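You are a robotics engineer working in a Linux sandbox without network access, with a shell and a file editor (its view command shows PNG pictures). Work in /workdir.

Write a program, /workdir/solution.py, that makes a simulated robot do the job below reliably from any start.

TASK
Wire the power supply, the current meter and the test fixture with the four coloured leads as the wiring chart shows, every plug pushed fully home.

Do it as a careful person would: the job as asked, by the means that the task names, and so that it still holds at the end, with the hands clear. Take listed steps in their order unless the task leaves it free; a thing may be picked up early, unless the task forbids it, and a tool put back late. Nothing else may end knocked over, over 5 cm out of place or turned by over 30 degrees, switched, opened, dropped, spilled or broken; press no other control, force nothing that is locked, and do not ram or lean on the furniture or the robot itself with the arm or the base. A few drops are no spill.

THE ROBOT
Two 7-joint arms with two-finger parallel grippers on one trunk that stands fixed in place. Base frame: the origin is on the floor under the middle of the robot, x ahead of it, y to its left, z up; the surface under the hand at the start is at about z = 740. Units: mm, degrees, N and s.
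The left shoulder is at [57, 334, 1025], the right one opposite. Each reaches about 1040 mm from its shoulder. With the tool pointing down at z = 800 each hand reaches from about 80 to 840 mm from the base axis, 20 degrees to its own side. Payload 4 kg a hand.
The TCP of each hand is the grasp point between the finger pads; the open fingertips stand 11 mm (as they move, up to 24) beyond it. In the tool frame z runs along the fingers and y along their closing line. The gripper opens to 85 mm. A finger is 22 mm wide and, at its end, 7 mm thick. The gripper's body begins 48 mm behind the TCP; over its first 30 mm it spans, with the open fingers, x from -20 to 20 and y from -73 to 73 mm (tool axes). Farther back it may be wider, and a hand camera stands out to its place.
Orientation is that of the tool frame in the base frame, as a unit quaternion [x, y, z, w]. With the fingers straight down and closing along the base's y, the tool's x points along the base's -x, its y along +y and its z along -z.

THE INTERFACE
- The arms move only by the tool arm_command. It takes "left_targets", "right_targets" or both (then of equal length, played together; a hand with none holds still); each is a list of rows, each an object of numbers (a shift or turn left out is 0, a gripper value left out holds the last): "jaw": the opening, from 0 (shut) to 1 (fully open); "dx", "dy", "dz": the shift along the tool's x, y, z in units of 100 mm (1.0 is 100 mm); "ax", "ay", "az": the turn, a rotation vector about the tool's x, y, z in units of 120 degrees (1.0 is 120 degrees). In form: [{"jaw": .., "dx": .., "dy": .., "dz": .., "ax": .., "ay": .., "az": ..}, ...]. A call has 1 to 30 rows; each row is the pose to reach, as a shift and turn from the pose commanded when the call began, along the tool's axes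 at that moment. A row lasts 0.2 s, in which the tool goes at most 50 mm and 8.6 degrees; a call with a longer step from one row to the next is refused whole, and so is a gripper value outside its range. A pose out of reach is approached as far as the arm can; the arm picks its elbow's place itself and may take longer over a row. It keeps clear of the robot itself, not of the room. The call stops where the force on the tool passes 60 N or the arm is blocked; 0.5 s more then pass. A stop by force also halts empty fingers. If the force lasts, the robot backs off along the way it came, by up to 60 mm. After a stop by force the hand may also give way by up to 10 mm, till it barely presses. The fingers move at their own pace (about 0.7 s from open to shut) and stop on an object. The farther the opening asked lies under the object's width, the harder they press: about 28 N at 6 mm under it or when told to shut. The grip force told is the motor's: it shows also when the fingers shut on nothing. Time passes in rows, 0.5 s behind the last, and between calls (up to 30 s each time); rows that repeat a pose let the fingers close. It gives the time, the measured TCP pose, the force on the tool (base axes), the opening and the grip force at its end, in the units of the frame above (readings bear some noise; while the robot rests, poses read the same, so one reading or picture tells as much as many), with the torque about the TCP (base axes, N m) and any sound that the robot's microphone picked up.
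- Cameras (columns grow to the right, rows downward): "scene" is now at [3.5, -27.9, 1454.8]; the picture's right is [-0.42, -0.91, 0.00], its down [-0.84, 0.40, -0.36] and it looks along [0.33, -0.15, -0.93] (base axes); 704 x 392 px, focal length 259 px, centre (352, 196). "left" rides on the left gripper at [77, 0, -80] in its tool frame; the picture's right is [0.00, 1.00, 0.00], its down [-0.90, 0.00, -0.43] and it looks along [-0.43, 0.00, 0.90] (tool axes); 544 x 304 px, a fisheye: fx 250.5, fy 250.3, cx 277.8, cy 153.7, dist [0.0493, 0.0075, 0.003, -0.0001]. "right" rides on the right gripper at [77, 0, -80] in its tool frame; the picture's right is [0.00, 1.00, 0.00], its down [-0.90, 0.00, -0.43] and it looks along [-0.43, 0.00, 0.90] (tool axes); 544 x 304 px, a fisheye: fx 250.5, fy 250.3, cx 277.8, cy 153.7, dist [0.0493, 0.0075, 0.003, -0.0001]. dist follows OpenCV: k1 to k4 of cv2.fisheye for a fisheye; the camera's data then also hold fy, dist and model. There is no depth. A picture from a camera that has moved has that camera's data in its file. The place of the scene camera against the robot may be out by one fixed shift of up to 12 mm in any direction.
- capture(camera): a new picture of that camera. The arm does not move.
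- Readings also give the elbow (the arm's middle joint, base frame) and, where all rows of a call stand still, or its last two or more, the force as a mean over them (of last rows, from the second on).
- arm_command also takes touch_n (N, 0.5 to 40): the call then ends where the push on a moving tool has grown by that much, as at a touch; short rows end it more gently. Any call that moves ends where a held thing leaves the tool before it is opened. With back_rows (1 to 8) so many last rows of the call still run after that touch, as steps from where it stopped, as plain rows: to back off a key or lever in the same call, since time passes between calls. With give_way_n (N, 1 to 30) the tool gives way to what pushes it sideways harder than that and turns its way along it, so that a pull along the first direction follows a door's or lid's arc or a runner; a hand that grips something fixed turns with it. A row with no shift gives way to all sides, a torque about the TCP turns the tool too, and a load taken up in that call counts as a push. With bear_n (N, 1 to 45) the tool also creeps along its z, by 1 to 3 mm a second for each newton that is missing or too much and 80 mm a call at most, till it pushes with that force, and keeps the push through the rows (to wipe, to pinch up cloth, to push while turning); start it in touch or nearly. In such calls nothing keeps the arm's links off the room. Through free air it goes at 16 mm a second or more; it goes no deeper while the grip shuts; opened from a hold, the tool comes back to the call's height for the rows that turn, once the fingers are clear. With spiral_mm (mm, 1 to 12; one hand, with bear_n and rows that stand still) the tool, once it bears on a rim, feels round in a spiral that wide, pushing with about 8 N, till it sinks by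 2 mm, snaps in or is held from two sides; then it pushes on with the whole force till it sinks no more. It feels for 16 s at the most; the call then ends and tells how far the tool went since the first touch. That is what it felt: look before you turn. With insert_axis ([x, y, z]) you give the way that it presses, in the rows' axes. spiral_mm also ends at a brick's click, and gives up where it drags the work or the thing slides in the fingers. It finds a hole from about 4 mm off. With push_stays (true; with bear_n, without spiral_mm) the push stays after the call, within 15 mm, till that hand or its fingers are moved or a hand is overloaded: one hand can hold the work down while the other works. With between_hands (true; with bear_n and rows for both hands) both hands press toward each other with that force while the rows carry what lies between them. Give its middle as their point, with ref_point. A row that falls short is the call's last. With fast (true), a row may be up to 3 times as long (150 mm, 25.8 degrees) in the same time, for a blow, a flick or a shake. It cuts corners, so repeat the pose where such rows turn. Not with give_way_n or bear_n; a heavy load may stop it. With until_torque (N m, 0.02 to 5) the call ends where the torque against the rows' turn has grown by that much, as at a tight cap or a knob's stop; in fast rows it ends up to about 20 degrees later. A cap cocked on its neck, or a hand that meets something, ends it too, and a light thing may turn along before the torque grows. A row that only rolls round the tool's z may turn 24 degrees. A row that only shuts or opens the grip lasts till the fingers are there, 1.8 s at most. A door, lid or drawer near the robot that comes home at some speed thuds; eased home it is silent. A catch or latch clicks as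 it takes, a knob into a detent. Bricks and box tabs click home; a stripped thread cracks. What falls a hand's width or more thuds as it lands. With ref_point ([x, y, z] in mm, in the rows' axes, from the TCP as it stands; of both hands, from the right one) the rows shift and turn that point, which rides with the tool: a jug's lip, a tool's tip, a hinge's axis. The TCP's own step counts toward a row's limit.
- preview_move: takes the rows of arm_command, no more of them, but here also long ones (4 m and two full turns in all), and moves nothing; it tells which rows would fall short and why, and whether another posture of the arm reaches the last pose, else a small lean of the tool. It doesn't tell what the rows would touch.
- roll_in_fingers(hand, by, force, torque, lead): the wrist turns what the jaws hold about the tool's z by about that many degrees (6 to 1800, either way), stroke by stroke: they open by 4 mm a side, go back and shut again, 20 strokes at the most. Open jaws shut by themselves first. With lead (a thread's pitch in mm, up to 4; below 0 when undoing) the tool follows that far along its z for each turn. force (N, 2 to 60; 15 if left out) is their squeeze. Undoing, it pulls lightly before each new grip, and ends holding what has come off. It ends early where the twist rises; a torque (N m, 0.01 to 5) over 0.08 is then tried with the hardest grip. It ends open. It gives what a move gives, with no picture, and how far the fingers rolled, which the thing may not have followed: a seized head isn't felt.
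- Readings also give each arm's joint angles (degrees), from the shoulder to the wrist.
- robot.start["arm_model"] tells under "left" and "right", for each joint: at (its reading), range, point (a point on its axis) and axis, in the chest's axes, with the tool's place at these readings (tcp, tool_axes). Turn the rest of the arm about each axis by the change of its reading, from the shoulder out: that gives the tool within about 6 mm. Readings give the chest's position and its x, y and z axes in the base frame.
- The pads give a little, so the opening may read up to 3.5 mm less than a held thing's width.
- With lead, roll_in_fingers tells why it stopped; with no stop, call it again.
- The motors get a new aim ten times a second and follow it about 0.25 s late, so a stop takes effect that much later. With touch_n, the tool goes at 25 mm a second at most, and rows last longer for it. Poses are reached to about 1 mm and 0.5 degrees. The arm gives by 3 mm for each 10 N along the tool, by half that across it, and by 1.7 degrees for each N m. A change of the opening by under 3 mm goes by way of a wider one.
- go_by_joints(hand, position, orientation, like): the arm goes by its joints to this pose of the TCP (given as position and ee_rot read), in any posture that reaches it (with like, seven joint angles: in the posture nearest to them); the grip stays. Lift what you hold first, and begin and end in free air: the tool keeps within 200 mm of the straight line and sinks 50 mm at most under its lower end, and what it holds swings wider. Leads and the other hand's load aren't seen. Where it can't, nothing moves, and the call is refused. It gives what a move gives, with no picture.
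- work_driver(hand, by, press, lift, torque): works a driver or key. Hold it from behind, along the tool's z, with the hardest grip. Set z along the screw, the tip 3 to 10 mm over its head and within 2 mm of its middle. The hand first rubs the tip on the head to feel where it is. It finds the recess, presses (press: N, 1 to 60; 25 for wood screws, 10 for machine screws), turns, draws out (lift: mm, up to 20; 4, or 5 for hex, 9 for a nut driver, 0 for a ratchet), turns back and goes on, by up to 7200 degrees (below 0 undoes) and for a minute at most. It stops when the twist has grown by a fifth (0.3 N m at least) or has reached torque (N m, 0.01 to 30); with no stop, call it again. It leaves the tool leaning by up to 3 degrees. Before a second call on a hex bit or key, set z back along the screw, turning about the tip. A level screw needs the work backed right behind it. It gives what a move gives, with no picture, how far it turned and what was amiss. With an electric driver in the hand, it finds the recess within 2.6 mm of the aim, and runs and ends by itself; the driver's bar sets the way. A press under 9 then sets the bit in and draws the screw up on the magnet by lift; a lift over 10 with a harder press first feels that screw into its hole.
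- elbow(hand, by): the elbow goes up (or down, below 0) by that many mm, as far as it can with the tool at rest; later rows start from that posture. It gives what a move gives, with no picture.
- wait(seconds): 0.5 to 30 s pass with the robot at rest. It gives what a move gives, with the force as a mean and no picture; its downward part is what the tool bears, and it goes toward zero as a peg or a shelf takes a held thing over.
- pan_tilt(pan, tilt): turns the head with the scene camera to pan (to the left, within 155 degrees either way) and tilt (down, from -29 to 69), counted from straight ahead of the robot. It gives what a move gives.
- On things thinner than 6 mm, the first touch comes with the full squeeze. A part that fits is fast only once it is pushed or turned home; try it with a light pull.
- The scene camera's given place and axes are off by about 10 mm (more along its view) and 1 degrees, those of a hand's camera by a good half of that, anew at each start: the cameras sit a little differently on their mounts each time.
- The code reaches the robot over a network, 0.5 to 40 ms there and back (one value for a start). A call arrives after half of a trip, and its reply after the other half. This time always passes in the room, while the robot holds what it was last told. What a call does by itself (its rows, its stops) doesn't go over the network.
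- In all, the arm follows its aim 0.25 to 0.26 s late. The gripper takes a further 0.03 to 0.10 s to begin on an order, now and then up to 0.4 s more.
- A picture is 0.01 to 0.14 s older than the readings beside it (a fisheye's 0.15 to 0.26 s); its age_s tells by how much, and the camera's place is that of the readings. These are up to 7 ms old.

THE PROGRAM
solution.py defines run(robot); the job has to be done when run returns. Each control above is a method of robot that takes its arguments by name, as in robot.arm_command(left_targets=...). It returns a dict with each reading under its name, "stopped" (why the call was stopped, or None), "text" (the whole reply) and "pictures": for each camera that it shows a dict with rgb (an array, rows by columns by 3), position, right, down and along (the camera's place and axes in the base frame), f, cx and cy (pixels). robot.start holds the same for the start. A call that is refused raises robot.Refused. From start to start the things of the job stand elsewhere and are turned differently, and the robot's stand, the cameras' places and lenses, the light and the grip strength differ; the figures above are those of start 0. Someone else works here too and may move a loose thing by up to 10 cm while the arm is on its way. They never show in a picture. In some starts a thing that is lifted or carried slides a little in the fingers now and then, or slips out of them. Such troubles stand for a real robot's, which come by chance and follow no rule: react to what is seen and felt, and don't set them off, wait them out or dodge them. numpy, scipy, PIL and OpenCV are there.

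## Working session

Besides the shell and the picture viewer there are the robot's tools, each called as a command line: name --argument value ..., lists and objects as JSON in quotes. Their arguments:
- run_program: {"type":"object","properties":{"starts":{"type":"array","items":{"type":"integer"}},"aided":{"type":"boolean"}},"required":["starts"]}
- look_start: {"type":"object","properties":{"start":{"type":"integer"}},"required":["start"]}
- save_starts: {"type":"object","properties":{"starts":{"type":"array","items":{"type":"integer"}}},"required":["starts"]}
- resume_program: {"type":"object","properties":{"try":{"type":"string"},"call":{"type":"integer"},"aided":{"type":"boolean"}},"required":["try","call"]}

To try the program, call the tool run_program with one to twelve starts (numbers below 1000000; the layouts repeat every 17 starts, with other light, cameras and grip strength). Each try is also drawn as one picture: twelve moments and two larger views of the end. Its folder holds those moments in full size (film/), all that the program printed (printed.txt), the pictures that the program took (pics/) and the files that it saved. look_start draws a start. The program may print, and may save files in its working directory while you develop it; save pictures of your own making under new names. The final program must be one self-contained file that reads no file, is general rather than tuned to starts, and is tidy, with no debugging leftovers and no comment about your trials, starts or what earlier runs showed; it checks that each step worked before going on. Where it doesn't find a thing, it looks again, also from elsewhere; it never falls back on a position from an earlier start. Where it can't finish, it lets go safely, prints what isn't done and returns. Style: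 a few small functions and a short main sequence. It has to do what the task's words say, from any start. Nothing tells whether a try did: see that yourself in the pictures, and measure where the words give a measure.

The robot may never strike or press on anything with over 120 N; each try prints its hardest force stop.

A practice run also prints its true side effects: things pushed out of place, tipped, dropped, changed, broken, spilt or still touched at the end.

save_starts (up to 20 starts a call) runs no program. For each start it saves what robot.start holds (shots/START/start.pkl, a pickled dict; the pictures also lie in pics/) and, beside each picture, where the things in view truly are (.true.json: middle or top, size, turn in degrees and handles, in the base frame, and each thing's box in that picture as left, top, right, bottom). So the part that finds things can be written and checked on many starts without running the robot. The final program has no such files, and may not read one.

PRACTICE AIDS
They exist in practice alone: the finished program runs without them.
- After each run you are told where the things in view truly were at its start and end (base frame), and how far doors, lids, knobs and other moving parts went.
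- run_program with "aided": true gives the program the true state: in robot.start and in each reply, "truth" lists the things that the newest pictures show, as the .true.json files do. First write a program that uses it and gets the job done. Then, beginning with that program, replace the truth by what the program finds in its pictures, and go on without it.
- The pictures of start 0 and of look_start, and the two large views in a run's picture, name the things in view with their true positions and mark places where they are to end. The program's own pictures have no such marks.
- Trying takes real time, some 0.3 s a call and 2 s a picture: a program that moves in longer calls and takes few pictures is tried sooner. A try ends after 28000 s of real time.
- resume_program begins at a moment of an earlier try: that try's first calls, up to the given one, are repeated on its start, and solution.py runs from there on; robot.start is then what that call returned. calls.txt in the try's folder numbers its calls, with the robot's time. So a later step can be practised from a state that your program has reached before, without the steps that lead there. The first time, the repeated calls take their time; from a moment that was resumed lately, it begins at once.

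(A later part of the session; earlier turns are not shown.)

```bash
cd /workdir && sed -n 1,480p solution.py
```

```text
"""Wires the supply, the meter and the fixture with the four leads. Units: mm, degrees, N."""
import copy
import functools
import itertools

import cv2
import numpy as np
from scipy import ndimage
from scipy.optimize import least_squares
from scipy.spatial.transform import Rotation
from scipy.stats import siegelslopes

# The sockets' places along the row of instruments (to the left of the meter's COM).
SOCKETS = {
    "supply 3 V": 198, "supply 12 V": 164, "supply 5 V": 130, "supply GND": 96,
    "meter AMP": 34, "meter COM": 0, "meter VOLT": -34,
    "fixture 5 V": -96, "fixture GND": -130, "fixture 12 V": -164, "fixture FAN": -198,
}
CHART = {
    "red": ("supply 12 V", "meter AMP"),
    "yellow": ("meter COM", "fixture 12 V"),
    "blue": ("supply 5 V", "fixture 5 V"),
    "black": ("supply GND", "fixture GND"),
}
WIRED = [socket for pair in CHART.values() for socket in pair]
TABLE, SOCKET_HEIGHT, PANEL_HEIGHT = 740.0, 35.0, 82.0
# A plug's outline: its radius against the distance back from the pin's tip.
PROFILE = np.array([(15, 5.2), (16.5, 6), (21, 6), (25, 5.4), (38, 5.4), (42, 6), (44.5, 6), (47, 3.3),
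                    (56, 2.6), (56.5, 1.9), (66, 1.9)])
PIN, MIDDLE, REAR, RADIUS, CABLE = 15.0, 31.0, 56.0, 6.0, 350.0
# Nearly shut, the fingers end FINGER beyond the TCP; their pads reach PAD ahead and back.
FINGER, PAD = 24.3, 11.0
# The pads take a plug GRIP behind its tip; they come down on it, and leave it, opened to JAW.
GRIP, JAW = 33.0, 19.0
ROUNDS = 50
UP = np.array([0.0, 0.0, 1.0])


def heading(yaw):
    yaw = np.radians(yaw)
    return np.stack([np.cos(yaw), np.sin(yaw), np.zeros_like(yaw)], -1)


def tool_axes(yaw, lean):
    """Fingers down and closing across the heading yaw, their tips leaning ahead by lean."""
    return Rotation.from_euler("ZY", [yaw, 180 - lean], degrees=True).as_matrix()


def turn_between(a, b):
    return Rotation.from_matrix(a.T @ b).as_rotvec(degrees=True)


def grid(origin, *axes):
    """The points origin + a * u + b * v + ... for pairs (values, unit vector)."""
    values = np.meshgrid(*[a for a, _ in axes], indexing="ij", sparse=True)
    return origin + sum(v[..., None] * unit for v, (_, unit) in zip(values, axes))


class Plug:
    """A plug by its colour, the middle of its body and the way that its pin points."""

    def __init__(self, colour, middle, yaw, pitch=0.0):
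        self.colour, self.middle, self.yaw, self.pitch = colour, middle, (yaw + 180) % 360 - 180, pitch
        self.across = heading(yaw + 90)
        self.axis = heading(yaw) * np.cos(np.radians(pitch)) + UP * np.sin(np.radians(pitch))
        self.score = 0.0

    def at(self, back):
        """The point of the axis that lies so far behind the pin's tip."""
        return self.middle + (MIDDLE - back) * self.axis

    def changed(self, change):
        """Shifted (ahead, left, up) and turned (yaw, pitch)."""
        shift = change[0] * self.axis + change[1] * self.across + change[2] * np.cross(self.axis, self.across)
        return Plug(self.colour, self.middle + shift, self.yaw + change[3], self.pitch + change[4])

    def distance(self, other):
        return np.linalg.norm(self.middle - other.middle)


class Row:
    """The row of sockets in the instruments' front panels."""

    def __init__(self, middle, yaw):
        self.middle, self.yaw, self.ahead, self.left = middle, yaw, heading(yaw), heading(yaw + 90)

    def at(self, out, left, up=0.0):
        return self.middle - out * self.ahead + left * self.left + up * UP

    def out(self, points):
        return (self.middle - points) @ self.ahead

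    def sockets(self):
        return np.array([self.at(0, left) for left in SOCKETS.values()])

    def home(self, colour, socket):
        """A plug that is pushed fully into this socket."""
        return Plug(colour, self.at(MIDDLE - PIN, SOCKETS[socket]), self.yaw)


class View:
    """A hand camera's picture; mount (mm, centiradians) corrects the camera's given place."""

    def __init__(self, picture, mount):
        self.picture = picture
        self.rgb = np.asarray(picture["rgb"], np.float32)
        self.set_mount(mount)

    def set_mount(self, mount):
        given = np.stack([self.picture[k] for k in ("right", "down", "along")], 1)
        self.position = self.picture["position"] + given @ mount[:3]
        self.axes = given @ Rotation.from_rotvec(mount[3:] / 100).as_matrix()

    def project(self, points):
        pic = self.picture
        x, y, z = np.moveaxis((points - self.position) @ self.axes, -1, 0)
        r = np.hypot(x, y) + 1e-9
        angle = np.arctan2(r, z)
        scale = angle * np.polyval(np.r_[pic["dist"][::-1], 1], angle ** 2) / r
        return np.stack([x * scale * pic["f"] + pic["cx"], y * scale * pic["fy"] + pic["cy"]], -1)

    def sample(self, points, image):
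        """An image's values at a 2-D array of points; NaN outside the picture."""
        return cv2.remap(image, self.project(points).astype(np.float32), None, cv2.INTER_LINEAR,
                         borderValue=(np.nan,) * 4)

    def find_colours(self, row):
        """Rates each pixel (0 to 1) for each lead's colour, in the light that the table shows."""
        table = grid(row.at(0, 0, -SOCKET_HEIGHT), (np.arange(5, 260, 6.0), -row.ahead),
                     (np.arange(-270, 270, 6.0), row.left))
        table = self.sample(table, self.rgb).reshape(-1, 3)
        table = table[np.isfinite(table[:, 0])]
        table = table if len(table) > 50 else self.rgb.reshape(-1, 3)
        table = table[np.argsort(table.min(1))][len(table) * 6 // 10:len(table) * 9 // 10]
        r, g, b = np.moveaxis(self.rgb / np.median(table, 0), -1, 0)
        high, low = np.maximum(r, np.maximum(g, b)), np.minimum(r, np.minimum(g, b))
        light = np.maximum(high, 0.5)
        maps = {"red": np.minimum(r - g, r - 2 * g + b) / light / 0.68,
                "yellow": np.minimum(g - b, 2 * g - r - b) / light / 0.42,
                "blue": np.minimum(b - g, b - r) / light / 0.46,
                "black": (0.63 - 2 * high + low) / 0.27, "any": np.ones_like(high)}
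        self.maps = {colour: np.clip(value, 0, 1) for colour, value in maps.items()}
        return self

    def shadeless(self):
        """This view with black rated against what lies just left and right of it, which leaves shadows out."""
        view, high, span = copy.copy(self), self.rgb.max(2), np.ones((1, 17), np.uint8)
        around = cv2.morphologyEx(high, cv2.MORPH_CLOSE, span)
        darker = (around - high) / np.maximum(around - cv2.erode(high, span), 0.3 * around + 1)
        view.maps = {**self.maps, "black": self.maps["black"] * np.clip(1.2 * darker - 0.1, 0, 1)}
        return view

    def uncrossed(self, colour):
        """One colour's map, unknown where a lead of another bright colour is in front."""
        others = np.max([self.maps[other] for other in ("red", "yellow", "blue") if other != colour], 0)
        return np.where(cv2.dilate(others, None) > 0.25, np.float32(np.nan), self.maps[colour])

    def without(self, colour, *lines):
        """This view with lines (points, width) marked as unknown in one colour's map."""
        view = copy.copy(self)
        view.maps = {**self.maps, colour: self.maps[colour].copy()}
        for points, width in lines:
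            pixels = width * self.picture["f"] / np.linalg.norm(points[0] - self.position)
            line = np.int32(8 * self.project(points))
            cv2.polylines(view.maps[colour], [line], False, np.nan, int(pixels) + 1, shift=3)
        return view


class Arm:
    def __init__(self, robot, side):
        self.robot, self.side = robot, side
        self.sign = 1 if side == "left" else -1
        self.model = robot.start["arm_model"][side]
        self.chest = np.array(robot.start["chest position"], float)
        self.mount = np.zeros(6)
        self.snapped = False
        self.read(robot.start)

    def read(self, reply):
        self.position = np.array(reply[self.side + "_position"], float)
        self.axes = Rotation.from_quat(reply[self.side + "_ee_rot"]).as_matrix()
        self.opening, self.squeeze = reply[self.side + "_opening"], reply[self.side + "_grasp_force"]
        self.snapped |= any(line.startswith("heard") and "snap" in line for line in reply["text"].splitlines())
        return reply["stopped"]

    def command(self, rows, **options):
        return self.read(self.robot.arm_command(**{self.side + "_targets": rows}, **options))

    def move(self, position, axes=None, step=40.0, jaw=None, rest=0, **options):
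        """Goes straight to a pose and rests there for some rows; returns why it was stopped, or None."""
        axes = self.axes if axes is None else axes
        shift, turn = self.axes.T @ (position - self.position), turn_between(self.axes, axes)
        count = int(max(np.linalg.norm(shift) / step, np.linalg.norm(turn) / 7)) + 1
        whole = np.r_[shift / 100, turn / 120]
        rows = [dict(zip(("dx", "dy", "dz", "ax", "ay", "az"), map(float, whole * min(k / count, 1))))
                for k in range(1, min(count + rest, 30) + 1)]
        if jaw is not None:
            rows[0]["jaw"] = jaw / 85
        stopped = self.command(rows, **options)
        return self.move(position, axes, step, None, rest, **options) if count > 30 and not stopped else stopped

    def is_at(self, position, axes, mm, degrees):
        return (np.linalg.norm(position - self.position) < mm
                and np.linalg.norm(turn_between(self.axes, axes)) < degrees)

    def settle_at(self, position, axes, mm):
        for _ in range(3):
            if self.is_at(position, axes, mm, 1.0) or self.move(position, axes, step=15):
                break
        return self.is_at(position, axes, 2.5, 2.5)

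    def grip(self, width):
        self.command([{"jaw": width / 85}])

    def look(self):
        return View(self.robot.capture(camera=self.side)["pictures"][self.side], self.mount)

    def forward(self, joints):
        """The tool's place and axes, and a point of each joint, at these joint angles."""
        turn, shift, points = np.eye(3), self.chest, []
        change = np.radians(joints - self.model["at"])[:, None] * self.model["axis"]
        for point, step in zip(np.array(self.model["point"]), Rotation.from_rotvec(change).as_matrix()):
            points.append(turn @ point + shift)
            turn, shift = turn @ step, shift + turn @ (point - step @ point)
        return turn @ self.model["tcp"] + shift, turn @ np.array(self.model["tool_axes"]).T, points

    def posture(self, position, axes):
        """Joint angles for a pose with the elbow up and out, and their margin (degrees) to any limit."""
        def misfit(joints):
            tcp, tool, points = self.forward(joints)
            upper, line = points[3] - points[1], points[5] - points[1]
            out = np.cross(UP, line) / np.linalg.norm(line[:2])
            swivel = np.arctan2(self.sign * upper @ out, upper @ np.cross(line, out) / np.linalg.norm(line))
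            return np.r_[(tcp - position) / 2, turn_between(axes, tool), np.degrees(swivel) - 40]

        fit = least_squares(misfit, [0.0, 50, -50, 90, 60, 55, 90], max_nfev=30, xtol=1e-4)
        low, high = np.array(self.model["range"]).T
        low[3], low[5] = 20, 10
        return fit.x, min(np.min(fit.x - low), np.min(high - fit.x)) - 10 * np.abs(fit.fun).max()

    def travel(self, position, axes):
        """Goes through free air to a pose, and arrives with the elbow up and out."""
        like = self.posture(position, axes)[0]
        try:
            self.read(self.robot.go_by_joints(hand=self.side, position=position.tolist(), like=like.tolist(),
                                              orientation=Rotation.from_matrix(axes).as_quat().tolist()))
        except self.robot.Refused:
            self.move(position, axes)

    def park(self):
        position, axes = np.array([420.0, self.sign * 480, 1020]), tool_axes(0, 0)
        if not self.is_at(position, axes, 20, 10):
            self.travel(position, axes)


def ring_scores(view, points):
    """How much each point looks like the middle of a light ring round a dark hole."""
    grey = np.log(view.rgb.mean(2) + 10)

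    def circle(radius, count):
        return np.stack([view.sample(points + radius * np.array([0, np.cos(a), np.sin(a)]), grey)
                         for a in np.arange(count) * 2 * np.pi / count])

    hole, ring, panel = circle(0, 1)[0], circle(5, 8), circle(10.5, 8)
    score = np.minimum(ring.min(0) - np.sort(panel, 0)[-2], 3 * (ring.mean(0) - hole))
    return np.clip(np.nan_to_num(score), 0, 0.5)


def find_row(view):
    """The rough place of the row of sockets, or None. The row's size in the picture tells its distance."""
    points = grid((TABLE + SOCKET_HEIGHT) * UP, (np.arange(400, 760, 2.0), heading(0)),
                  (np.arange(-450, 450, 1.0), heading(90)))
    score = ndimage.maximum_filter(ring_scores(view, points), (5, 9))
    best, row = 2.4, None
    for yaw, scale in itertools.product(np.arange(-15, 15.1, 1.0), np.arange(0.8, 1.25, 0.025)):
        steps = np.round(scale * Row(np.zeros(3), yaw).sockets()[:, :2] / [2, 1]).astype(int)
        total = ndimage.uniform_filter(sum(np.roll(score, -step, (0, 1)) for step in steps), (3, 5))
        peak = np.unravel_index(total.argmax(), total.shape)
        if total[peak] > best:
            best, row = total[peak], Row(view.position + (points[peak] - view.position) / scale, yaw)
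    return row


def ring_pixel(view, middle, left, reach):
    """The pixel of the ring that lies within reach of middle, or None."""
    def steps(half):
        return np.arange(-4 * half, 4 * half + 1) / 4

    radius = np.hypot(*np.meshgrid(steps(11), steps(11)))
    ring = cv2.GaussianBlur(np.float32((radius > 2.8) & (radius < 7.4)), (0, 0), 3)
    seen = view.sample(grid(middle, (steps(11 + reach), UP), (steps(11 + reach), left)), view.rgb).mean(2)
    match = cv2.matchTemplate(np.nan_to_num(seen), ring, cv2.TM_CCOEFF_NORMED)
    if match.max() < 0.88:
        return None
    i, j = np.array(ndimage.center_of_mass(np.maximum(match - match.max() + 0.05, 0))) / 4 - reach
    return view.project(middle + i * UP + j * left)


def fit_row(views, row, reaches):
    """Fits the row's place and the cameras' mounts to the rings in each arm's views; None if they disagree."""
    def misfit(values):
        for arm, mount in zip(views, values[4:].reshape(-1, 6)):
            arm.mount = mount.copy()
            for view in views[arm]:
                view.set_mount(mount)
        points = Row(values[:3], values[3]).sockets()
        unlikely = np.r_[(values[2] - TABLE - SOCKET_HEIGHT) / 10, values[4:] / 50]
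        return np.concatenate([view.project(points[k]) - pixel for view, k, pixel in rings] + [unlikely])

    values = np.concatenate([row.middle, [row.yaw]] + [arm.mount for arm in views])
    for reach in reaches:
        rings = [(view, k, ring_pixel(view, point, row.left, reach))
                 for arm in views for view in views[arm] for k, point in enumerate(row.sockets())]
        rings = [ring for ring in rings if ring[2] is not None]
        if len(rings) < 15:
            return None
        values = least_squares(misfit, values, loss="soft_l1", f_scale=0.3).x
        row, error = Row(values[:3], values[3]), np.median(np.abs(misfit(values)))
    unseen = len(SOCKETS) - len({k for _, k, _ in rings})
    return row if error < 0.4 and unseen <= 1 and len(rings) >= 28 * len(views) else None


def look_at_row(arm, row):
    """Pictures of the sockets from several sides."""
    poses = ((110, 20, 110, 0, 30), (70, -20, 55, 20, 32), (65, 130, 55, -25, 28), (15, 60, 125, 15, 8),
             (120, 20, 150, -10, -5))
    views, arm.mount = [], np.zeros(6)
    for out, aside, up, yaw, lean in poses:
        position, axes = row.at(out, arm.sign * aside, up), tool_axes(row.yaw + arm.sign * yaw, lean)
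        if not views:
            arm.travel(position + 30 * UP, axes)
        arm.move(position, axes, jaw=85, rest=3)
        views.append(arm.look())
    return views


def locate_sockets(arms):
    """The row of sockets, or None; finds each camera's mount on the way. Ends with the right hand parked."""
    for x, y in ((400, 0), (460, -100), (340, 100), (460, 100), (340, -100)):
        arms[0].park()
        position, axes = np.array([x, y, 930.0]), tool_axes(0, 30)
        arms[1].travel(position, axes)
        arms[1].move(position, axes, jaw=85)
        row, views = find_row(arms[1].look()), {}
        for arm, other in (arms[::-1], arms):
            if row:
                other.park()
                views[arm] = look_at_row(arm, row)
                row = fit_row({arm: views[arm]}, find_row(views[arm][0]) or row, (14, 7, 4))
        row = row and fit_row(views, row, (5,))
        if row:
            return row
    return None


def seen_in(views, colour, points):
    """How much of a colour the views show at a 2-D array of points, as their mean."""
    seen = np.stack([view.sample(points, view.maps[colour]) for view in views])
    return np.float32(np.nansum(seen, 0) / np.maximum(np.isfinite(seen).sum(0), 1))


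@functools.lru_cache(None)
def plug_filter(yaw):
    """A filter (2 mm a cell) that answers to a plug's body at this heading, with its cable behind."""
    cells = grid(0, (np.arange(-36, 37, 2.0), heading(0)), (np.arange(-36, 37, 2.0), heading(90)))
    ahead, side = cells @ heading(yaw), np.abs(cells @ heading(yaw + 90))
    body = np.abs(ahead) < 14.5
    parts = ((0.45, body & (side < 2.5)), (0.45, body & (side > 2.5) & (side < 5.5)),
             (-0.7, body & (side > 9) & (side < 14)), (-0.2, (ahead > 19) & (ahead < 32) & (side < 6)),
             (0.1, (ahead < -17) & (ahead > -32) & (side < 2.1)),
             (-0.2, (ahead < -20) & (ahead > -30) & (side > 5) & (side < 10)))
    return np.float32(sum(weight * part / part.sum() for weight, part in parts))


def plug_guesses(views, row, colour, height):
    """Places in front of the instruments that look like a plug of this colour, the best first."""
    points = grid(row.at(0, 0, height - SOCKET_HEIGHT), (np.arange(-330, 50, 2.0), row.ahead),
                  (np.arange(-380, 380, 2.0), row.left))
    seen, yaws = seen_in(views, colour, points), range(-180, 180, 15)
    seen = cv2.morphologyEx(seen, cv2.MORPH_TOPHAT, cv2.getStructuringElement(cv2.MORPH_ELLIPSE, (15, 15)))
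    scores = np.stack([cv2.filter2D(seen, -1, plug_filter(yaw)) for yaw in yaws])
    best = scores.max(0) * (row.out(points) > 4) * (row.out(points) < 285)
    peaks, guesses = np.argwhere((best == ndimage.maximum_filter(best, 9)) & (best > 0.25)), []
    for i, j in sorted(peaks, key=lambda peak: -best[tuple(peak)])[:10]:
        for k in scores[:, i, j].argmax() - np.array([0, len(yaws) // 2]):
            guesses.append(Plug(colour, points[i, j], row.yaw + yaws[k]))
            guesses[-1].score = scores[k, i, j] + 0.6 * cable_behind(views, guesses[-1])
    return sorted(guesses, key=lambda guess: -guess.score)


def outline(view, plug, back, side):
    """The silhouette that a view would show of a plug, on a grid along and across it."""
    stations = np.arange(PROFILE[0, 0], PROFILE[-1, 0], 0.5)
    radius = np.interp(stations, *PROFILE.T)
    sight = plug.at(stations[:, None]) - view.position
    slant = np.abs(sight @ plug.axis) / np.linalg.norm(np.cross(sight, plug.axis), axis=1)
    offset = (back[:, None] - stations) / np.maximum(radius * slant, 0.6)
    width = (radius * np.sqrt(np.clip(1 - offset ** 2, 0, 1))).max(1)
    return np.float32(np.abs(side) < width[:, None])


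def fit_plug(views, plug, spread, dark=(0, 0)):
    """Lays the plug's outline on the pictures. spread: how far each of its five freedoms may go.

    dark: up to how far back, and from how far aside, a black plug has something dark behind it."""
    back, side = np.arange(4, 60, 0.5), np.arange(-10, 10.1, 0.5)
    maps = {view: view.uncrossed(plug.colour) for view in views}

    def pictured(view, pose):
        across = np.cross(pose.axis, pose.middle - view.position)
        points = grid(pose.at(0), (-back, pose.axis), (side, across / np.linalg.norm(across)))
        return view.sample(points, maps[view])

    def expected(view, pose):
        shape = outline(view, pose, back, side)
        blur = 2 * np.linalg.norm(pose.middle - view.position) / view.picture["f"]
        pin = (shape == 0) & (np.abs(side) < 3) & (back[:, None] < 20)
        unsure = (pin | (back[:, None] < dark[0]) & (np.abs(side) >= dark[1])) & (pose.colour == "black")
        return cv2.GaussianBlur(shape, (0, 0), 0.8 * blur), ~unsure / blur

    def seen(change):
        return np.array([pictured(view, plug.changed(change)) for view in views])

    change, prior = np.zeros(5), 1.0 / np.array(spread) ** 2
    for _ in range(9):
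        shapes, weights = map(np.array, zip(*[expected(view, plug.changed(change)) for view in views]))
        now = seen(change)
        slopes = np.stack([(seen(change + step) - seen(change - step)) / (2 * step.sum())
                           for step in np.diag([1.5, 0.5, 0.7, 2, 4])], -1)
        weights = weights / np.sqrt(1 + ((now - shapes) / 0.4) ** 2)
        a = np.nan_to_num(slopes * weights[..., None]).reshape(-1, 5)
        b = np.nan_to_num((now - shapes) * weights).ravel()
        step = np.linalg.solve(a.T @ a + np.diag(prior), -a.T @ b - prior * change)
        change += np.clip(step, -3, 3)
        if np.abs(step).max() < 0.1:
            break
    fitted, good = plug.changed(change), weights > 0
    if good.sum() > 1200 and now[good].std() > 0.1:
        fitted.score = np.corrcoef(now[good], shapes[good])[0, 1]
    return fitted


def fit_sliding(views, plug, slides, spread, dark):
    """The best fit of a plug that may have slid along its axis."""
    fits = [fit_plug(views, plug.changed([slide, 0, 0, 0, 0]), spread, dark) for slide in slides]
    return max(fits, key=lambda fit: fit.score)


def trace_arc(views, colour, start, yaw):
    """The arc that a cable follows back from a point: points 3 mm apart, their headings, and how clear it is."""
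    kinks, bends = np.meshgrid(np.arange(-24, 25, 4.0), np.arange(-1.5, 1.51, 0.1))
    yaws = yaw + kinks.reshape(-1, 1) + bends.reshape(-1, 1) * np.arange(0, 78, 3)
    points = start - np.cumsum(3 * heading(yaws), 1)
    points[..., 2] = np.linspace(start[2], TABLE + 3, yaws.shape[1])
    middle, *sides = [seen_in(views, colour, points + d * heading(yaws + 90)) for d in (0, -7, 7)]
    in_view = seen_in(views, "any", points).sum(1)
    ridge = (middle - np.maximum(*sides)).sum(1) / np.maximum(in_view, 12)
    return points[ridge.argmax()], yaws[ridge.argmax()], ridge.max()


def cable_behind(views, plug):
    """How clearly a cable runs on from a lying plug's rear."""
    return trace_arc(views, plug.colour, plug.at(REAR), plug.yaw)[2]


def trace_cable(views, plug):
    """Points and headings along the first stretch of a lying plug's cable."""
    points, yaws, _ = trace_arc(views, plug.colour, plug.at(REAR), plug.yaw)
    more, their_yaws, clear = trace_arc(views, plug.colour, points[-1], yaws[-1])
    return (np.vstack([points, more]), np.r_[yaws, their_yaws]) if clear > 0.3 else (points, yaws)


def find_seated(views, row, felt):
    """For each socket that holds a plug of the right colour, that plug. felt: the sockets where one went home."""
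    seated, views = {}, [view.shadeless() for view in views]
    for colour, sockets in CHART.items():
        for socket in sockets:
            home = row.home(colour, socket)
            plug = fit_sliding(views, home, (0, -4, -8), (6, 0.3, 0.2, 0.3, 0.1), (39, 0))
            if plug.score > (0.45 if socket in felt else 0.8) and -4 < row.out(plug.at(PIN)) < PIN - 2:
```

```bash
cd /workdir && sed -n 481,963p solution.py
```

```text
                seated[socket] = plug
    return seated


def find_loose(views, row, colour, seated):
    """The plugs of one colour that aren't among its seated ones."""
    found, count = [], 2 - len(seated)
    for height in (RADIUS, 16, 26, 36) * (count > 0):
        for guess in plug_guesses(views, row, colour, height)[:count + 3]:
            if all(guess.distance(other) > 10 for other in seated + found):
                plug = fit_plug(views, guess, (10, 10, 3, 20, 5))
                cable = cable_behind(views, plug)
                plug.score -= max(0.0, (0.55 if colour == "black" else 0.25) - cable)
                if plug.score > 0.62 and all(plug.distance(other) > 10 for other in seated + found):
                    found.append(plug)
                if sum(plug.score > 0.85 for plug in found) == count:
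                    return [plug for plug in found if plug.score > 0.85]
    return sorted(found, key=lambda plug: -plug.score)[:count]


def clutter(views, spot, yaw, jaw=JAW):
    """For each colour, how much of it (1 is a cable right across) is in the way of fingers coming down on a spot."""
    along, across, up = np.arange(-12, 12.1, 2), np.linspace(-1, 1, 21) * (jaw / 2 + 7), np.arange(2, 41, 2.0)
    points = grid(spot * [1, 1, 0] + TABLE * UP, (along, heading(yaw)), (across, heading(yaw + 90)),
                  (up, UP - 0.18 * heading(yaw))).reshape(-1, len(up), 3)
    seen = [view.sample(points, cv2.merge([view.maps[colour] for colour in CHART])) for view in views]
    solid = np.nan_to_num(np.fmin.reduce(seen)).max(1)
    return np.clip((solid - 0.35) / 0.25, 0, 1).sum(0) / 35


class Survey:
    """What two pictures from above show: the plugs in their sockets, the loose ones, and what covers these."""

    def __init__(self, views, row, felt):
        self.views, self.row = views, row
        self.seated, self.loose = find_seated(views, row, felt), []
        for colour in CHART:
            self.loose += find_loose(views, row, colour, self.seated_ends(colour))
        self.count = len(self.seated) + len(self.loose)
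        self.covers = {plug: clutter(self.without(plug), plug.at(GRIP), plug.yaw) for plug in self.loose}

    def seated_ends(self, colour):
        return [plug for plug in self.seated.values() if plug.colour == colour]

    def without(self, plug):
        """The views with a plug and the first stretch of its cable rubbed out."""
        body, cable = plug.at(np.array([[PIN + 4], [REAR - 9]])), trace_cable(self.views, plug)[0]
        return [view.without(plug.colour, (body, 17), (np.vstack([body, cable]), 9)) for view in self.views]

    def buried(self, spot):
        """How many of the leads that are wired at both ends lie over or round a spot."""
        return sum(enclosed(wired_path(self.row, colour), spot) for colour in CHART
                   if len(self.seated_ends(colour)) == 2)

    def covered(self, plug):
        return self.covers[plug].sum() > 0.15 or self.buried(plug.at(GRIP)) > 0.8

    def moved(self, plug, place):
        """This survey as it would be with a loose plug laid at a free place."""
        survey = copy.copy(self)
        survey.loose = [place if other is plug else other for other in self.loose]
        survey.covers = {**self.covers, place: np.zeros(len(CHART))}
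        return survey

    def gaps(self):
        """How far each seated plug stands out from the line that the others form."""
        left = np.array([SOCKETS[socket] for socket in self.seated])
        out = np.array([self.row.out(plug.at(PIN)) for plug in self.seated.values()])
        slope, usual = siegelslopes(out, left) if len(out) > 4 else (0.0, 1.0)
        return dict(zip(self.seated, out - slope * left - min(usual, 1.0)))


def look_from_above(arm, row, shift):
    """Two pictures of the table in front of the instruments."""
    views, places = [], [row.at(85 + shift[0], left + shift[1], 240) for left in (125, -125)]
    for place in sorted(places, key=lambda place: np.linalg.norm(place - arm.position)):
        place[1] = arm.sign * max(arm.sign * place[1], -120)
        arm.move(place, tool_axes(row.yaw, -8), step=45, jaw=85, rest=2)
        views.append(arm.look().find_colours(row))
    return views


def lead_path(a, b):
    """Roughly where a lead lies whose plugs are at a and b, seen from above."""
    t = np.linspace(0, 1, 60)[:, None]
    for reach in np.arange(40, 400, 15):
        path = ((1 - t) ** 3 * a.at(REAR) + 3 * (1 - t) ** 2 * t * a.at(REAR + reach)
                + 3 * (1 - t) * t ** 2 * b.at(REAR + reach) + t ** 3 * b.at(REAR))
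        if np.linalg.norm(np.diff(path, axis=0), axis=1).sum() > CABLE:
            break
    return np.float32(np.vstack([a.at(np.arange(0, REAR, 8)[:, None]), path, b.at(0)])[:, :2])


@functools.lru_cache(None)
def wired_path(row, colour):
    return lead_path(*[row.home(colour, socket) for socket in CHART[colour]])


def enclosed(path, spot):
    """From 0 to 1, how surely a spot lies under a lead or within its bight."""
    return 1 / (1 + np.exp(-(cv2.pointPolygonTest(path, tuple(spot[:2]), True) + 22) / 7))


def beneath(path, spot):
    """From 0 to 1, how surely a lead is in the way of fingers that come down on a spot."""
    return 1 / (1 + np.exp((np.linalg.norm(path - spot[:2], axis=1).min() - 22) / 7))


def failures_at(spot, troubles):
    return sum(np.linalg.norm((spot - trouble)[:2]) < 14 for trouble in troubles)


def plan_order(survey, troubles):
    """The order of moves (plug, socket) that lays the fewest cables over loose plugs: its cost, and the moves."""
    row, loose = survey.row, survey.loose
    options = [(k, socket) for k, plug in enumerate(loose) for socket in CHART[plug.colour]
               if socket not in survey.seated]

    @functools.lru_cache(None)
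    def risks(colour, made):
        """For each loose plug, the trouble that this lead gives it after these moves of the lead's plugs."""
        fixed = survey.seated_ends(colour) + [row.home(colour, socket) for _, socket in made]
        free = [plug for k, plug in enumerate(loose) if plug.colour == colour and k not in dict(made)]
        if not made or len(fixed + free) < 2:
            return [np.clip(6 * survey.covers[plug][list(CHART).index(colour)] - 0.3, 0, 1) for plug in loose]
        path = lead_path(*fixed, *free)
        if not free:
            return [2 * enclosed(path, plug.at(GRIP)) for plug in loose]
        return [beneath(path[:40], plug.at(GRIP)) if plug in free
                else beneath(path, plug.at(GRIP)) + 0.4 * enclosed(path, plug.at(GRIP)) for plug in loose]

    @functools.lru_cache(None)
    def best(made):
        risk = np.sum([risks(c, frozenset(m for m in made if loose[m[0]].colour == c)) for c in CHART], 0)
        choices = []
        for k, socket in options:
            if all(k != j and socket != other for j, other in made):
                way = loose[k].distance(row.home(None, socket)) / 250
                cost = 10 * risk[k] + way ** 2 + (0 if made else failures_at(loose[k].middle, troubles))
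                later, moves = best(made | {(k, socket)})
                choices.append((cost + later, [(loose[k], socket)] + moves))
        return min(choices, key=lambda choice: choice[0], default=(0.0, []))

    return best(frozenset())


def free_place(survey, plug):
    """Where to lay a plug, clear of other things and of the leads' final paths: how bad it is, and the place."""
    row, views = survey.row, survey.without(plug)
    ends = [end for end in survey.loose + list(survey.seated.values()) if end.colour == plug.colour]

    def cost(place):
        spot = place.at(GRIP)
        passed = sum(((other.middle - plug.middle) @ row.left) * ((other.middle - place.middle) @ row.left) < 0
                     for other in survey.loose)
        return (2 * sum(enclosed(wired_path(row, colour), spot) for colour in CHART) + place.distance(plug) / 300
                + clutter(views, spot, place.yaw, 40).sum() + 0.5 * clutter(views, place.at(6), place.yaw).sum()
                + sum(max(place.distance(end) - 230, 0) / 60 for end in ends) + 0.25 * passed
                + max(row.out(place.middle) - row.out(plug.middle), 0) / 70)

    place = min((Plug(plug.colour, row.at(out, left, RADIUS - SOCKET_HEIGHT), row.yaw + left / 12)
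                 for out in range(80, 231, 30) for left in range(-250, 231, 20)), key=cost)
    return cost(place), place


def plan_aside(survey, troubles, cost):
    """A plug and a place for it that make the wiring cheaper than cost, or None."""
    best = None
    for plug in survey.loose:
        if cost > 8 and not survey.covered(plug):
            bad, place = free_place(survey, plug)
            total = 5 + 5 * bad + plan_order(survey.moved(plug, place), troubles)[0]
            if total < cost:
                cost, best = total, (plug, place)
    return best


def plan_drag(survey, plug, troubles):
    """Where and at which heading to pinch a covered plug's cable, and the shift that draws the plug clear."""
    row, views = survey.row, survey.without(plug)
    points, yaws = trace_cable(survey.views, plug)

    def pinch_cost(k):
        return (clutter(views, points[k], yaws[k], 18).sum() + survey.buried(points[k]) + 0.012 * k
                + 0.5 * failures_at(points[k], troubles) + max(50 - row.out(points[k]), 0) / 20)

    def shift_cost(shift):
        pull = -shift @ heading(yaws[k])
        aside = shift + pull * heading(yaws[k])
        spot = plug.at(GRIP + pull) + aside * np.exp(-k / 15)
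        astray = max(55 - row.out(spot), row.out(spot) - 230, row.out(points[k] + shift) - 295,
                     abs((spot - row.middle) @ row.left) - 235, abs((points[k] + shift - row.middle) @ row.left) - 245)
        return (clutter(views, spot, plug.yaw).sum() + 0.4 * clutter(views, spot, plug.yaw, 45).sum()
                + 0.3 * sum(clutter(views, points[k] + part * shift, yaws[k], 4).sum() for part in (0.4, 0.7, 1))
                + failures_at(spot, troubles) + max(astray, 0) / 20 + survey.buried(spot)
                + np.linalg.norm(aside) / 200 - survey.buried(plug.middle) * pull / 100)

    k = min(range(4, len(points) - 2, 2), key=pinch_cost)
    shift = min((length * heading(yaws[k] + 180 + angle) for length in (45, 70, 95)
                 for angle in range(-80, 81, 20)), key=shift_cost)
    return points[k], yaws[k], shift

def grasp_pose(row, spot, yaw, pitch=0.0):
    """The tool's pose that takes what lies at a spot, leaning as little as keeps the hand off the instruments."""
    corners = np.array([(x, side * y, z) for side in (-1, 1)
                        for x, y, z in ((-20, 62, -48), (-20, 48, -25), (-14, 30, 0), (-PAD, 17, FINGER))])
    for lean in (10, 17, 24, 31):
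        axes = tool_axes(yaw, max(lean + pitch, 0))
        deep = min(8.0, (spot[2] - TABLE - 0.3 - PAD * abs(axes[2, 0])) / -axes[2, 2])
        position = spot - (FINGER - deep) * axes[:, 2]
        points = position + corners @ axes.T
        if np.all((row.out(points) > 2) | (points[:, 2] > TABLE + PANEL_HEIGHT + 3)):
            break
    return position, axes


def resting(plug):
    """The plug as seen, but level if it is nearly so, and no lower than the table lets it lie."""
    pitch = plug.pitch - np.clip(plug.pitch, -1, 1)
    height = max(plug.middle[2], TABLE + RADIUS + 13 * np.sin(np.radians(abs(pitch))))
    return Plug(plug.colour, np.r_[plug.middle[:2], height], plug.yaw, pitch)


def come_over(arm, position, axes, jaw):
    arm.travel(position * [1, 1, 0] + (TABLE + 180) * UP, axes)
    arm.move(position + 55 * UP, axes, step=25, jaw=jaw, rest=2)


def look_closely(arm, row, plug, position, axes):
    """Looks at a loose plug from beside and from over its grasp pose; returns it as seen, or None."""
    def fit(view, guess):
        return fit_plug([view], guess, (8, 8, 0.01, 10, 0.01))

    aside = 100 * plug.across * np.sign(plug.across @ (arm.chest + [0, arm.sign * 330, 0] - position))
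    high = position * [1, 1, 0] + (TABLE + 170) * UP
    arm.travel(high + aside, axes)
    arm.move(high + aside, axes, jaw=JAW, rest=2)
    beside = arm.look().find_colours(row)
    arm.move(high, axes)
    arm.move(position + 55 * UP, axes, step=25, rest=2)
    over = arm.look().find_colours(row)
    seen = fit(over, resting(plug))
    other, sight = fit(beside, seen), beside.position - seen.middle
    if other.score > 0.75:
        parallax = np.array([(seen.middle - other.middle) @ seen.across, (seen.yaw - other.yaw + 180) % 360 - 180])
        up, pitch = parallax * sight[2] / (sight @ seen.across)
        seen = fit(over, resting(seen.changed([0, 0, up, 0, pitch])))
    return seen if seen.score > 0.65 and seen.distance(plug) < 12 else None


def pinch(arm, position, axes, widths):
    """Comes down to a pose by feel and shuts the fingers; tells whether they hold something of such width."""
    arm.move(position + 28 * UP, axes, step=15)
    if not arm.settle_at(position + 28 * UP, axes, 1.0):
        return False
    touched = arm.move(position, axes, step=3, touch_n=3.5)
    if touched and arm.position[2] > position[2] + 1.5:
        return False
    arm.grip(0)
    return widths[0] < arm.opening < widths[1]


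def let_go(arm, jaw=JAW + 2):
    """Opens the fingers a little and lifts them clear."""
    if arm.squeeze > 5:
        arm.grip(max(jaw, arm.opening + 7))
    arm.move(arm.position + 40 * UP, step=12)
    arm.move(arm.position * [1, 1, 0] + (TABLE + 165) * UP)


class Hold:
    """How a plug sits in the fingers: its tip in the tool's axes, and the tool's lean that makes it level."""

    def __init__(self, arm, plug):
        self.arm, self.colour = arm, plug.colour
        self.tip = arm.axes.T @ (plug.at(0) - arm.position) * [1, 0, 1]
        self.lean = np.degrees(np.arcsin(-arm.axes[2, 0])) - plug.pitch

    def plug(self):
        ahead = self.arm.axes @ tool_axes(0, self.lean)[0]
        middle = self.arm.position + self.arm.axes @ self.tip - MIDDLE * ahead
        return Plug(self.colour, middle, np.degrees(np.arctan2(ahead[1], ahead[0])), np.degrees(np.arcsin(ahead[2])))

    def pose(self, tip, yaw):
        axes = tool_axes(yaw, self.lean)
        return tip - axes @ self.tip, axes

    def back_out(self):
        """Draws the plug backward from under a cable that lies across its pin and would ride up with it."""
        self.arm.move(self.arm.position + 3 * UP)
        self.arm.move(self.arm.position - 32 * heading(self.plug().yaw), step=5, touch_n=5)

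    def carry(self, tip, yaw):
        """Lifts the plug over the other cables and takes it over a place; tells whether it got there.

        It stops if the lead is caught."""
        arm, tip = self.arm, tip * [1, 1, 0] + (TABLE + 61) * UP
        stopped = arm.move(arm.position + (tip - self.plug().at(0))[2] * UP, step=15, touch_n=4)
        stopped = stopped or arm.move(*self.pose(tip, yaw), step=24, rest=2, touch_n=4)
        return not stopped and arm.opening > 9.5

    def lay_down(self, row, place):
        """Lays the plug, if it is still held, at a place on the table; or as near to it as its lead allows."""
        if self.arm.opening > 3:
            self.arm.move(self.arm.position - max(25 - row.out(self.plug().at(0)), 0) * row.ahead, step=5)
            self.carry(place.at(0), place.yaw)
            self.arm.move(self.arm.position + (TABLE + RADIUS + 1 - self.plug().middle[2]) * UP, step=4, touch_n=3.5)

    def check(self, row):
        """Looks how far the plug has slid in the fingers; tells whether it can still be plugged in."""
        view, meant = self.arm.look().find_colours(row), self.plug()
        seen = fit_sliding([view], meant, (0, -9, 9), (5, 2, 0.01, 2, 10), (49, 4.5))
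        slid, tipped = (seen.middle - meant.middle) @ meant.axis + 0.7, seen.pitch - 3.5
        if seen.score < 0.7:
            return True
        self.tip += slid * self.arm.axes.T @ meant.axis
        return -4.5 < slid < 8 and abs(tipped) < 10


def push_home(hold, row):
    """Pushes the held plug in till it snaps home or sinks no more; tells whether it is in that deep."""
    arm, depth = hold.arm, -np.inf
    for force in (18, 26, 26):
        arm.command([{}] * 2, bear_n=force, spiral_mm=5, insert_axis=(arm.axes.T @ row.ahead).tolist())
        before, depth = depth, -row.out(hold.plug().at(0))
        if arm.snapped or depth - before < 0.7 or not 6 < depth < PIN + 4:
            break
    return arm.snapped or abs(depth - PIN) < 3


def insert(hold, row, socket):
    """Takes the held plug to its socket and plugs it in; tells whether it is in."""
    arm = hold.arm

    def pose(out, up):
        return hold.pose(row.at(out, SOCKETS[socket], up + 1.0), row.yaw)

    if not hold.carry(row.at(55, SOCKETS[socket]), row.yaw) or not hold.check(row):
        return False
    if arm.move(*pose(8, 22), step=20, touch_n=4) or arm.move(*pose(8, 0), step=10, touch_n=4):
        return False
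    if not arm.settle_at(*pose(8, 0), 0.5) or arm.opening < 9.5:
        return False
    arm.move(*pose(-5, 0), step=1.3, touch_n=5)
    return arm.opening > 9.5 and push_home(hold, row)


class Wiring:
    """The job's state: the arm at work, where a grasp went wrong, and the sockets where a plug went home."""

    def __init__(self, arms, row):
        self.arms, self.arm, self.row = arms, arms[0], row
        self.troubles, self.felt, self.pushed_again, self.laid_aside = [], set(), [], 0
        self.shifts = itertools.cycle(((70, 40), (0, -50), (70, -40), (0, 50)))

    def survey(self):
        """Looks over the table, and again from elsewhere if a plug isn't found."""
        survey = Survey(look_from_above(self.arm, self.row, (0, 0)), self.row, self.felt)
        if survey.count < 8:
            other = Survey(look_from_above(self.arm, self.row, next(self.shifts)), self.row, self.felt)
            survey = max(survey, other, key=lambda s: s.count)
        return survey

    def choose_arm(self, *poses):
        """Puts the arm to work that reaches all these poses best; tells whether one does."""
        margins = {arm: min(arm.posture(*pose)[1] for pose in poses) for arm in self.arms}
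        best = max(margins, key=margins.get)
        if margins[best] > 0 and margins[self.arm] < min(22, margins[best] - 8):
            self.arm.park()
            self.arm = best
        return margins[best] > 0

    def pick_up(self, survey, plug, goal):
        """Takes a loose plug with a hand that also reaches its goal; returns the hold, or None."""
        row, pose = self.row, grasp_pose(self.row, resting(plug).at(GRIP), plug.yaw, plug.pitch)
        if not self.choose_arm(pose, grasp_pose(row, goal.at(GRIP), goal.yaw)):
            return None
        seen = look_closely(self.arm, row, plug, *pose)
        if not seen or not pinch(self.arm, *grasp_pose(row, seen.at(GRIP), seen.yaw, seen.pitch), (10, 14.5)):
            return None
        hold = Hold(self.arm, seen)
        if clutter(survey.without(plug), plug.at(6), plug.yaw, 0).sum() > 0.1:
            hold.back_out()
        return hold

    def plug_in(self, survey, plug, socket):
        """Plugs a loose plug into a socket, or else lays it back; tells whether it snapped home."""
        hold = self.pick_up(survey, plug, self.row.home(plug.colour, socket))
        self.arm.snapped = False
        if hold:
            place = hold.plug()
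            if not insert(hold, self.row, socket):
                hold.lay_down(self.row, place)
        let_go(self.arm)
        return self.arm.snapped

    def lay_aside(self, survey, plug, place):
        """Moves a plug away from where other leads are going to lie."""
        hold = self.pick_up(survey, plug, place)
        if hold:
            hold.lay_down(self.row, place)
        let_go(self.arm)
        self.laid_aside += 1

    def push_again(self, survey, socket):
        """Pushes on a plug that stands in its socket; one that stayed out after that is plugged in anew."""
        row, plug = self.row, survey.seated[socket]
        stuck = socket in self.pushed_again and survey.gaps()[socket] > 2.2
        pose = grasp_pose(row, plug.at(GRIP + 1), row.yaw)
        self.pushed_again.append(socket)
        self.choose_arm(pose)
        come_over(self.arm, *pose, JAW)
        if pinch(self.arm, *pose, (10, 14.5)):
            hold, self.arm.snapped = Hold(self.arm, plug), False
            self.felt.discard(socket)
            if stuck:
                self.arm.move(self.arm.position - 45 * row.ahead, step=5)
            if insert(hold, row, socket) if stuck else push_home(hold, row):
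                self.felt.add(socket)
            elif stuck:
                hold.lay_down(row, free_place(survey, plug)[1])
        let_go(self.arm)

    def draw_clear(self, survey, plug):
        """Draws a plug out from under other cables, or out of an awkward place, by its own cable."""
        spot, yaw, shift = plan_drag(survey, plug, self.troubles)
        self.troubles.append(spot)
        spot[2] -= 1
        for position, axes in (grasp_pose(self.row, spot, yaw), grasp_pose(self.row, spot, yaw + 180)):
            if self.choose_arm((position, axes), (position + shift, axes)):
                come_over(self.arm, position, axes, 14)
                if pinch(self.arm, position, axes, (1.2, 9)):
                    self.arm.move(position + 0.2 * shift + 5 * UP, step=5)
                    self.arm.move(position + shift + 3 * UP, step=5, touch_n=4)
                let_go(self.arm, 14)
                break

    def take_on(self, survey, plug, socket):
        """Plugs a plug in, or first draws it clear if it is covered. After two failures it tries the other way."""
        self.felt.discard(socket)
        if survey.covered(plug) != (failures_at(plug.middle, self.troubles) % 3 == 2):
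            self.draw_clear(survey, plug)
        elif self.plug_in(survey, plug, socket):
            self.felt.add(socket)
        if socket not in self.felt:
            self.troubles.append(plug.middle)

    def step(self, survey, doubtful):
        """Does the next thing that a survey shows to be needed."""
        cost, moves = plan_order(survey, self.troubles)
        aside = self.laid_aside < 4 and plan_aside(survey, self.troubles, cost)
        if aside:
            self.lay_aside(survey, *aside)
        elif moves:
            self.take_on(survey, *moves[0])
        elif doubtful:
            self.push_again(survey, min(doubtful, key=self.pushed_again.count))

    def finish(self):
        """Looks and acts in turn; returns the sockets that aren't done at the last look."""
        for rounds_left in range(ROUNDS, -1, -1):
            survey = self.survey()
            doubtful = [socket for socket, gap in survey.gaps().items()
                        if socket not in self.felt or gap > (0.9 if self.pushed_again.count(socket) < 2 else 2.2)]
            missing = doubtful + [socket for socket in WIRED if socket not in survey.seated]
            if not missing or not rounds_left:
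                return missing
            try:
                self.step(survey, doubtful)
            except self.arm.robot.Refused:
                let_go(self.arm)


def run(robot):
    arms = [Arm(robot, "left"), Arm(robot, "right")]
    row = locate_sockets(arms)
    missing = Wiring(arms, row).finish() if row else WIRED
    for arm in arms:
        arm.park()
    if missing:
        print("Not done: no plug is known to be home in " + ", ".join(missing) + ".")
    else:
        print("All four leads are plugged in as the chart shows.")
```

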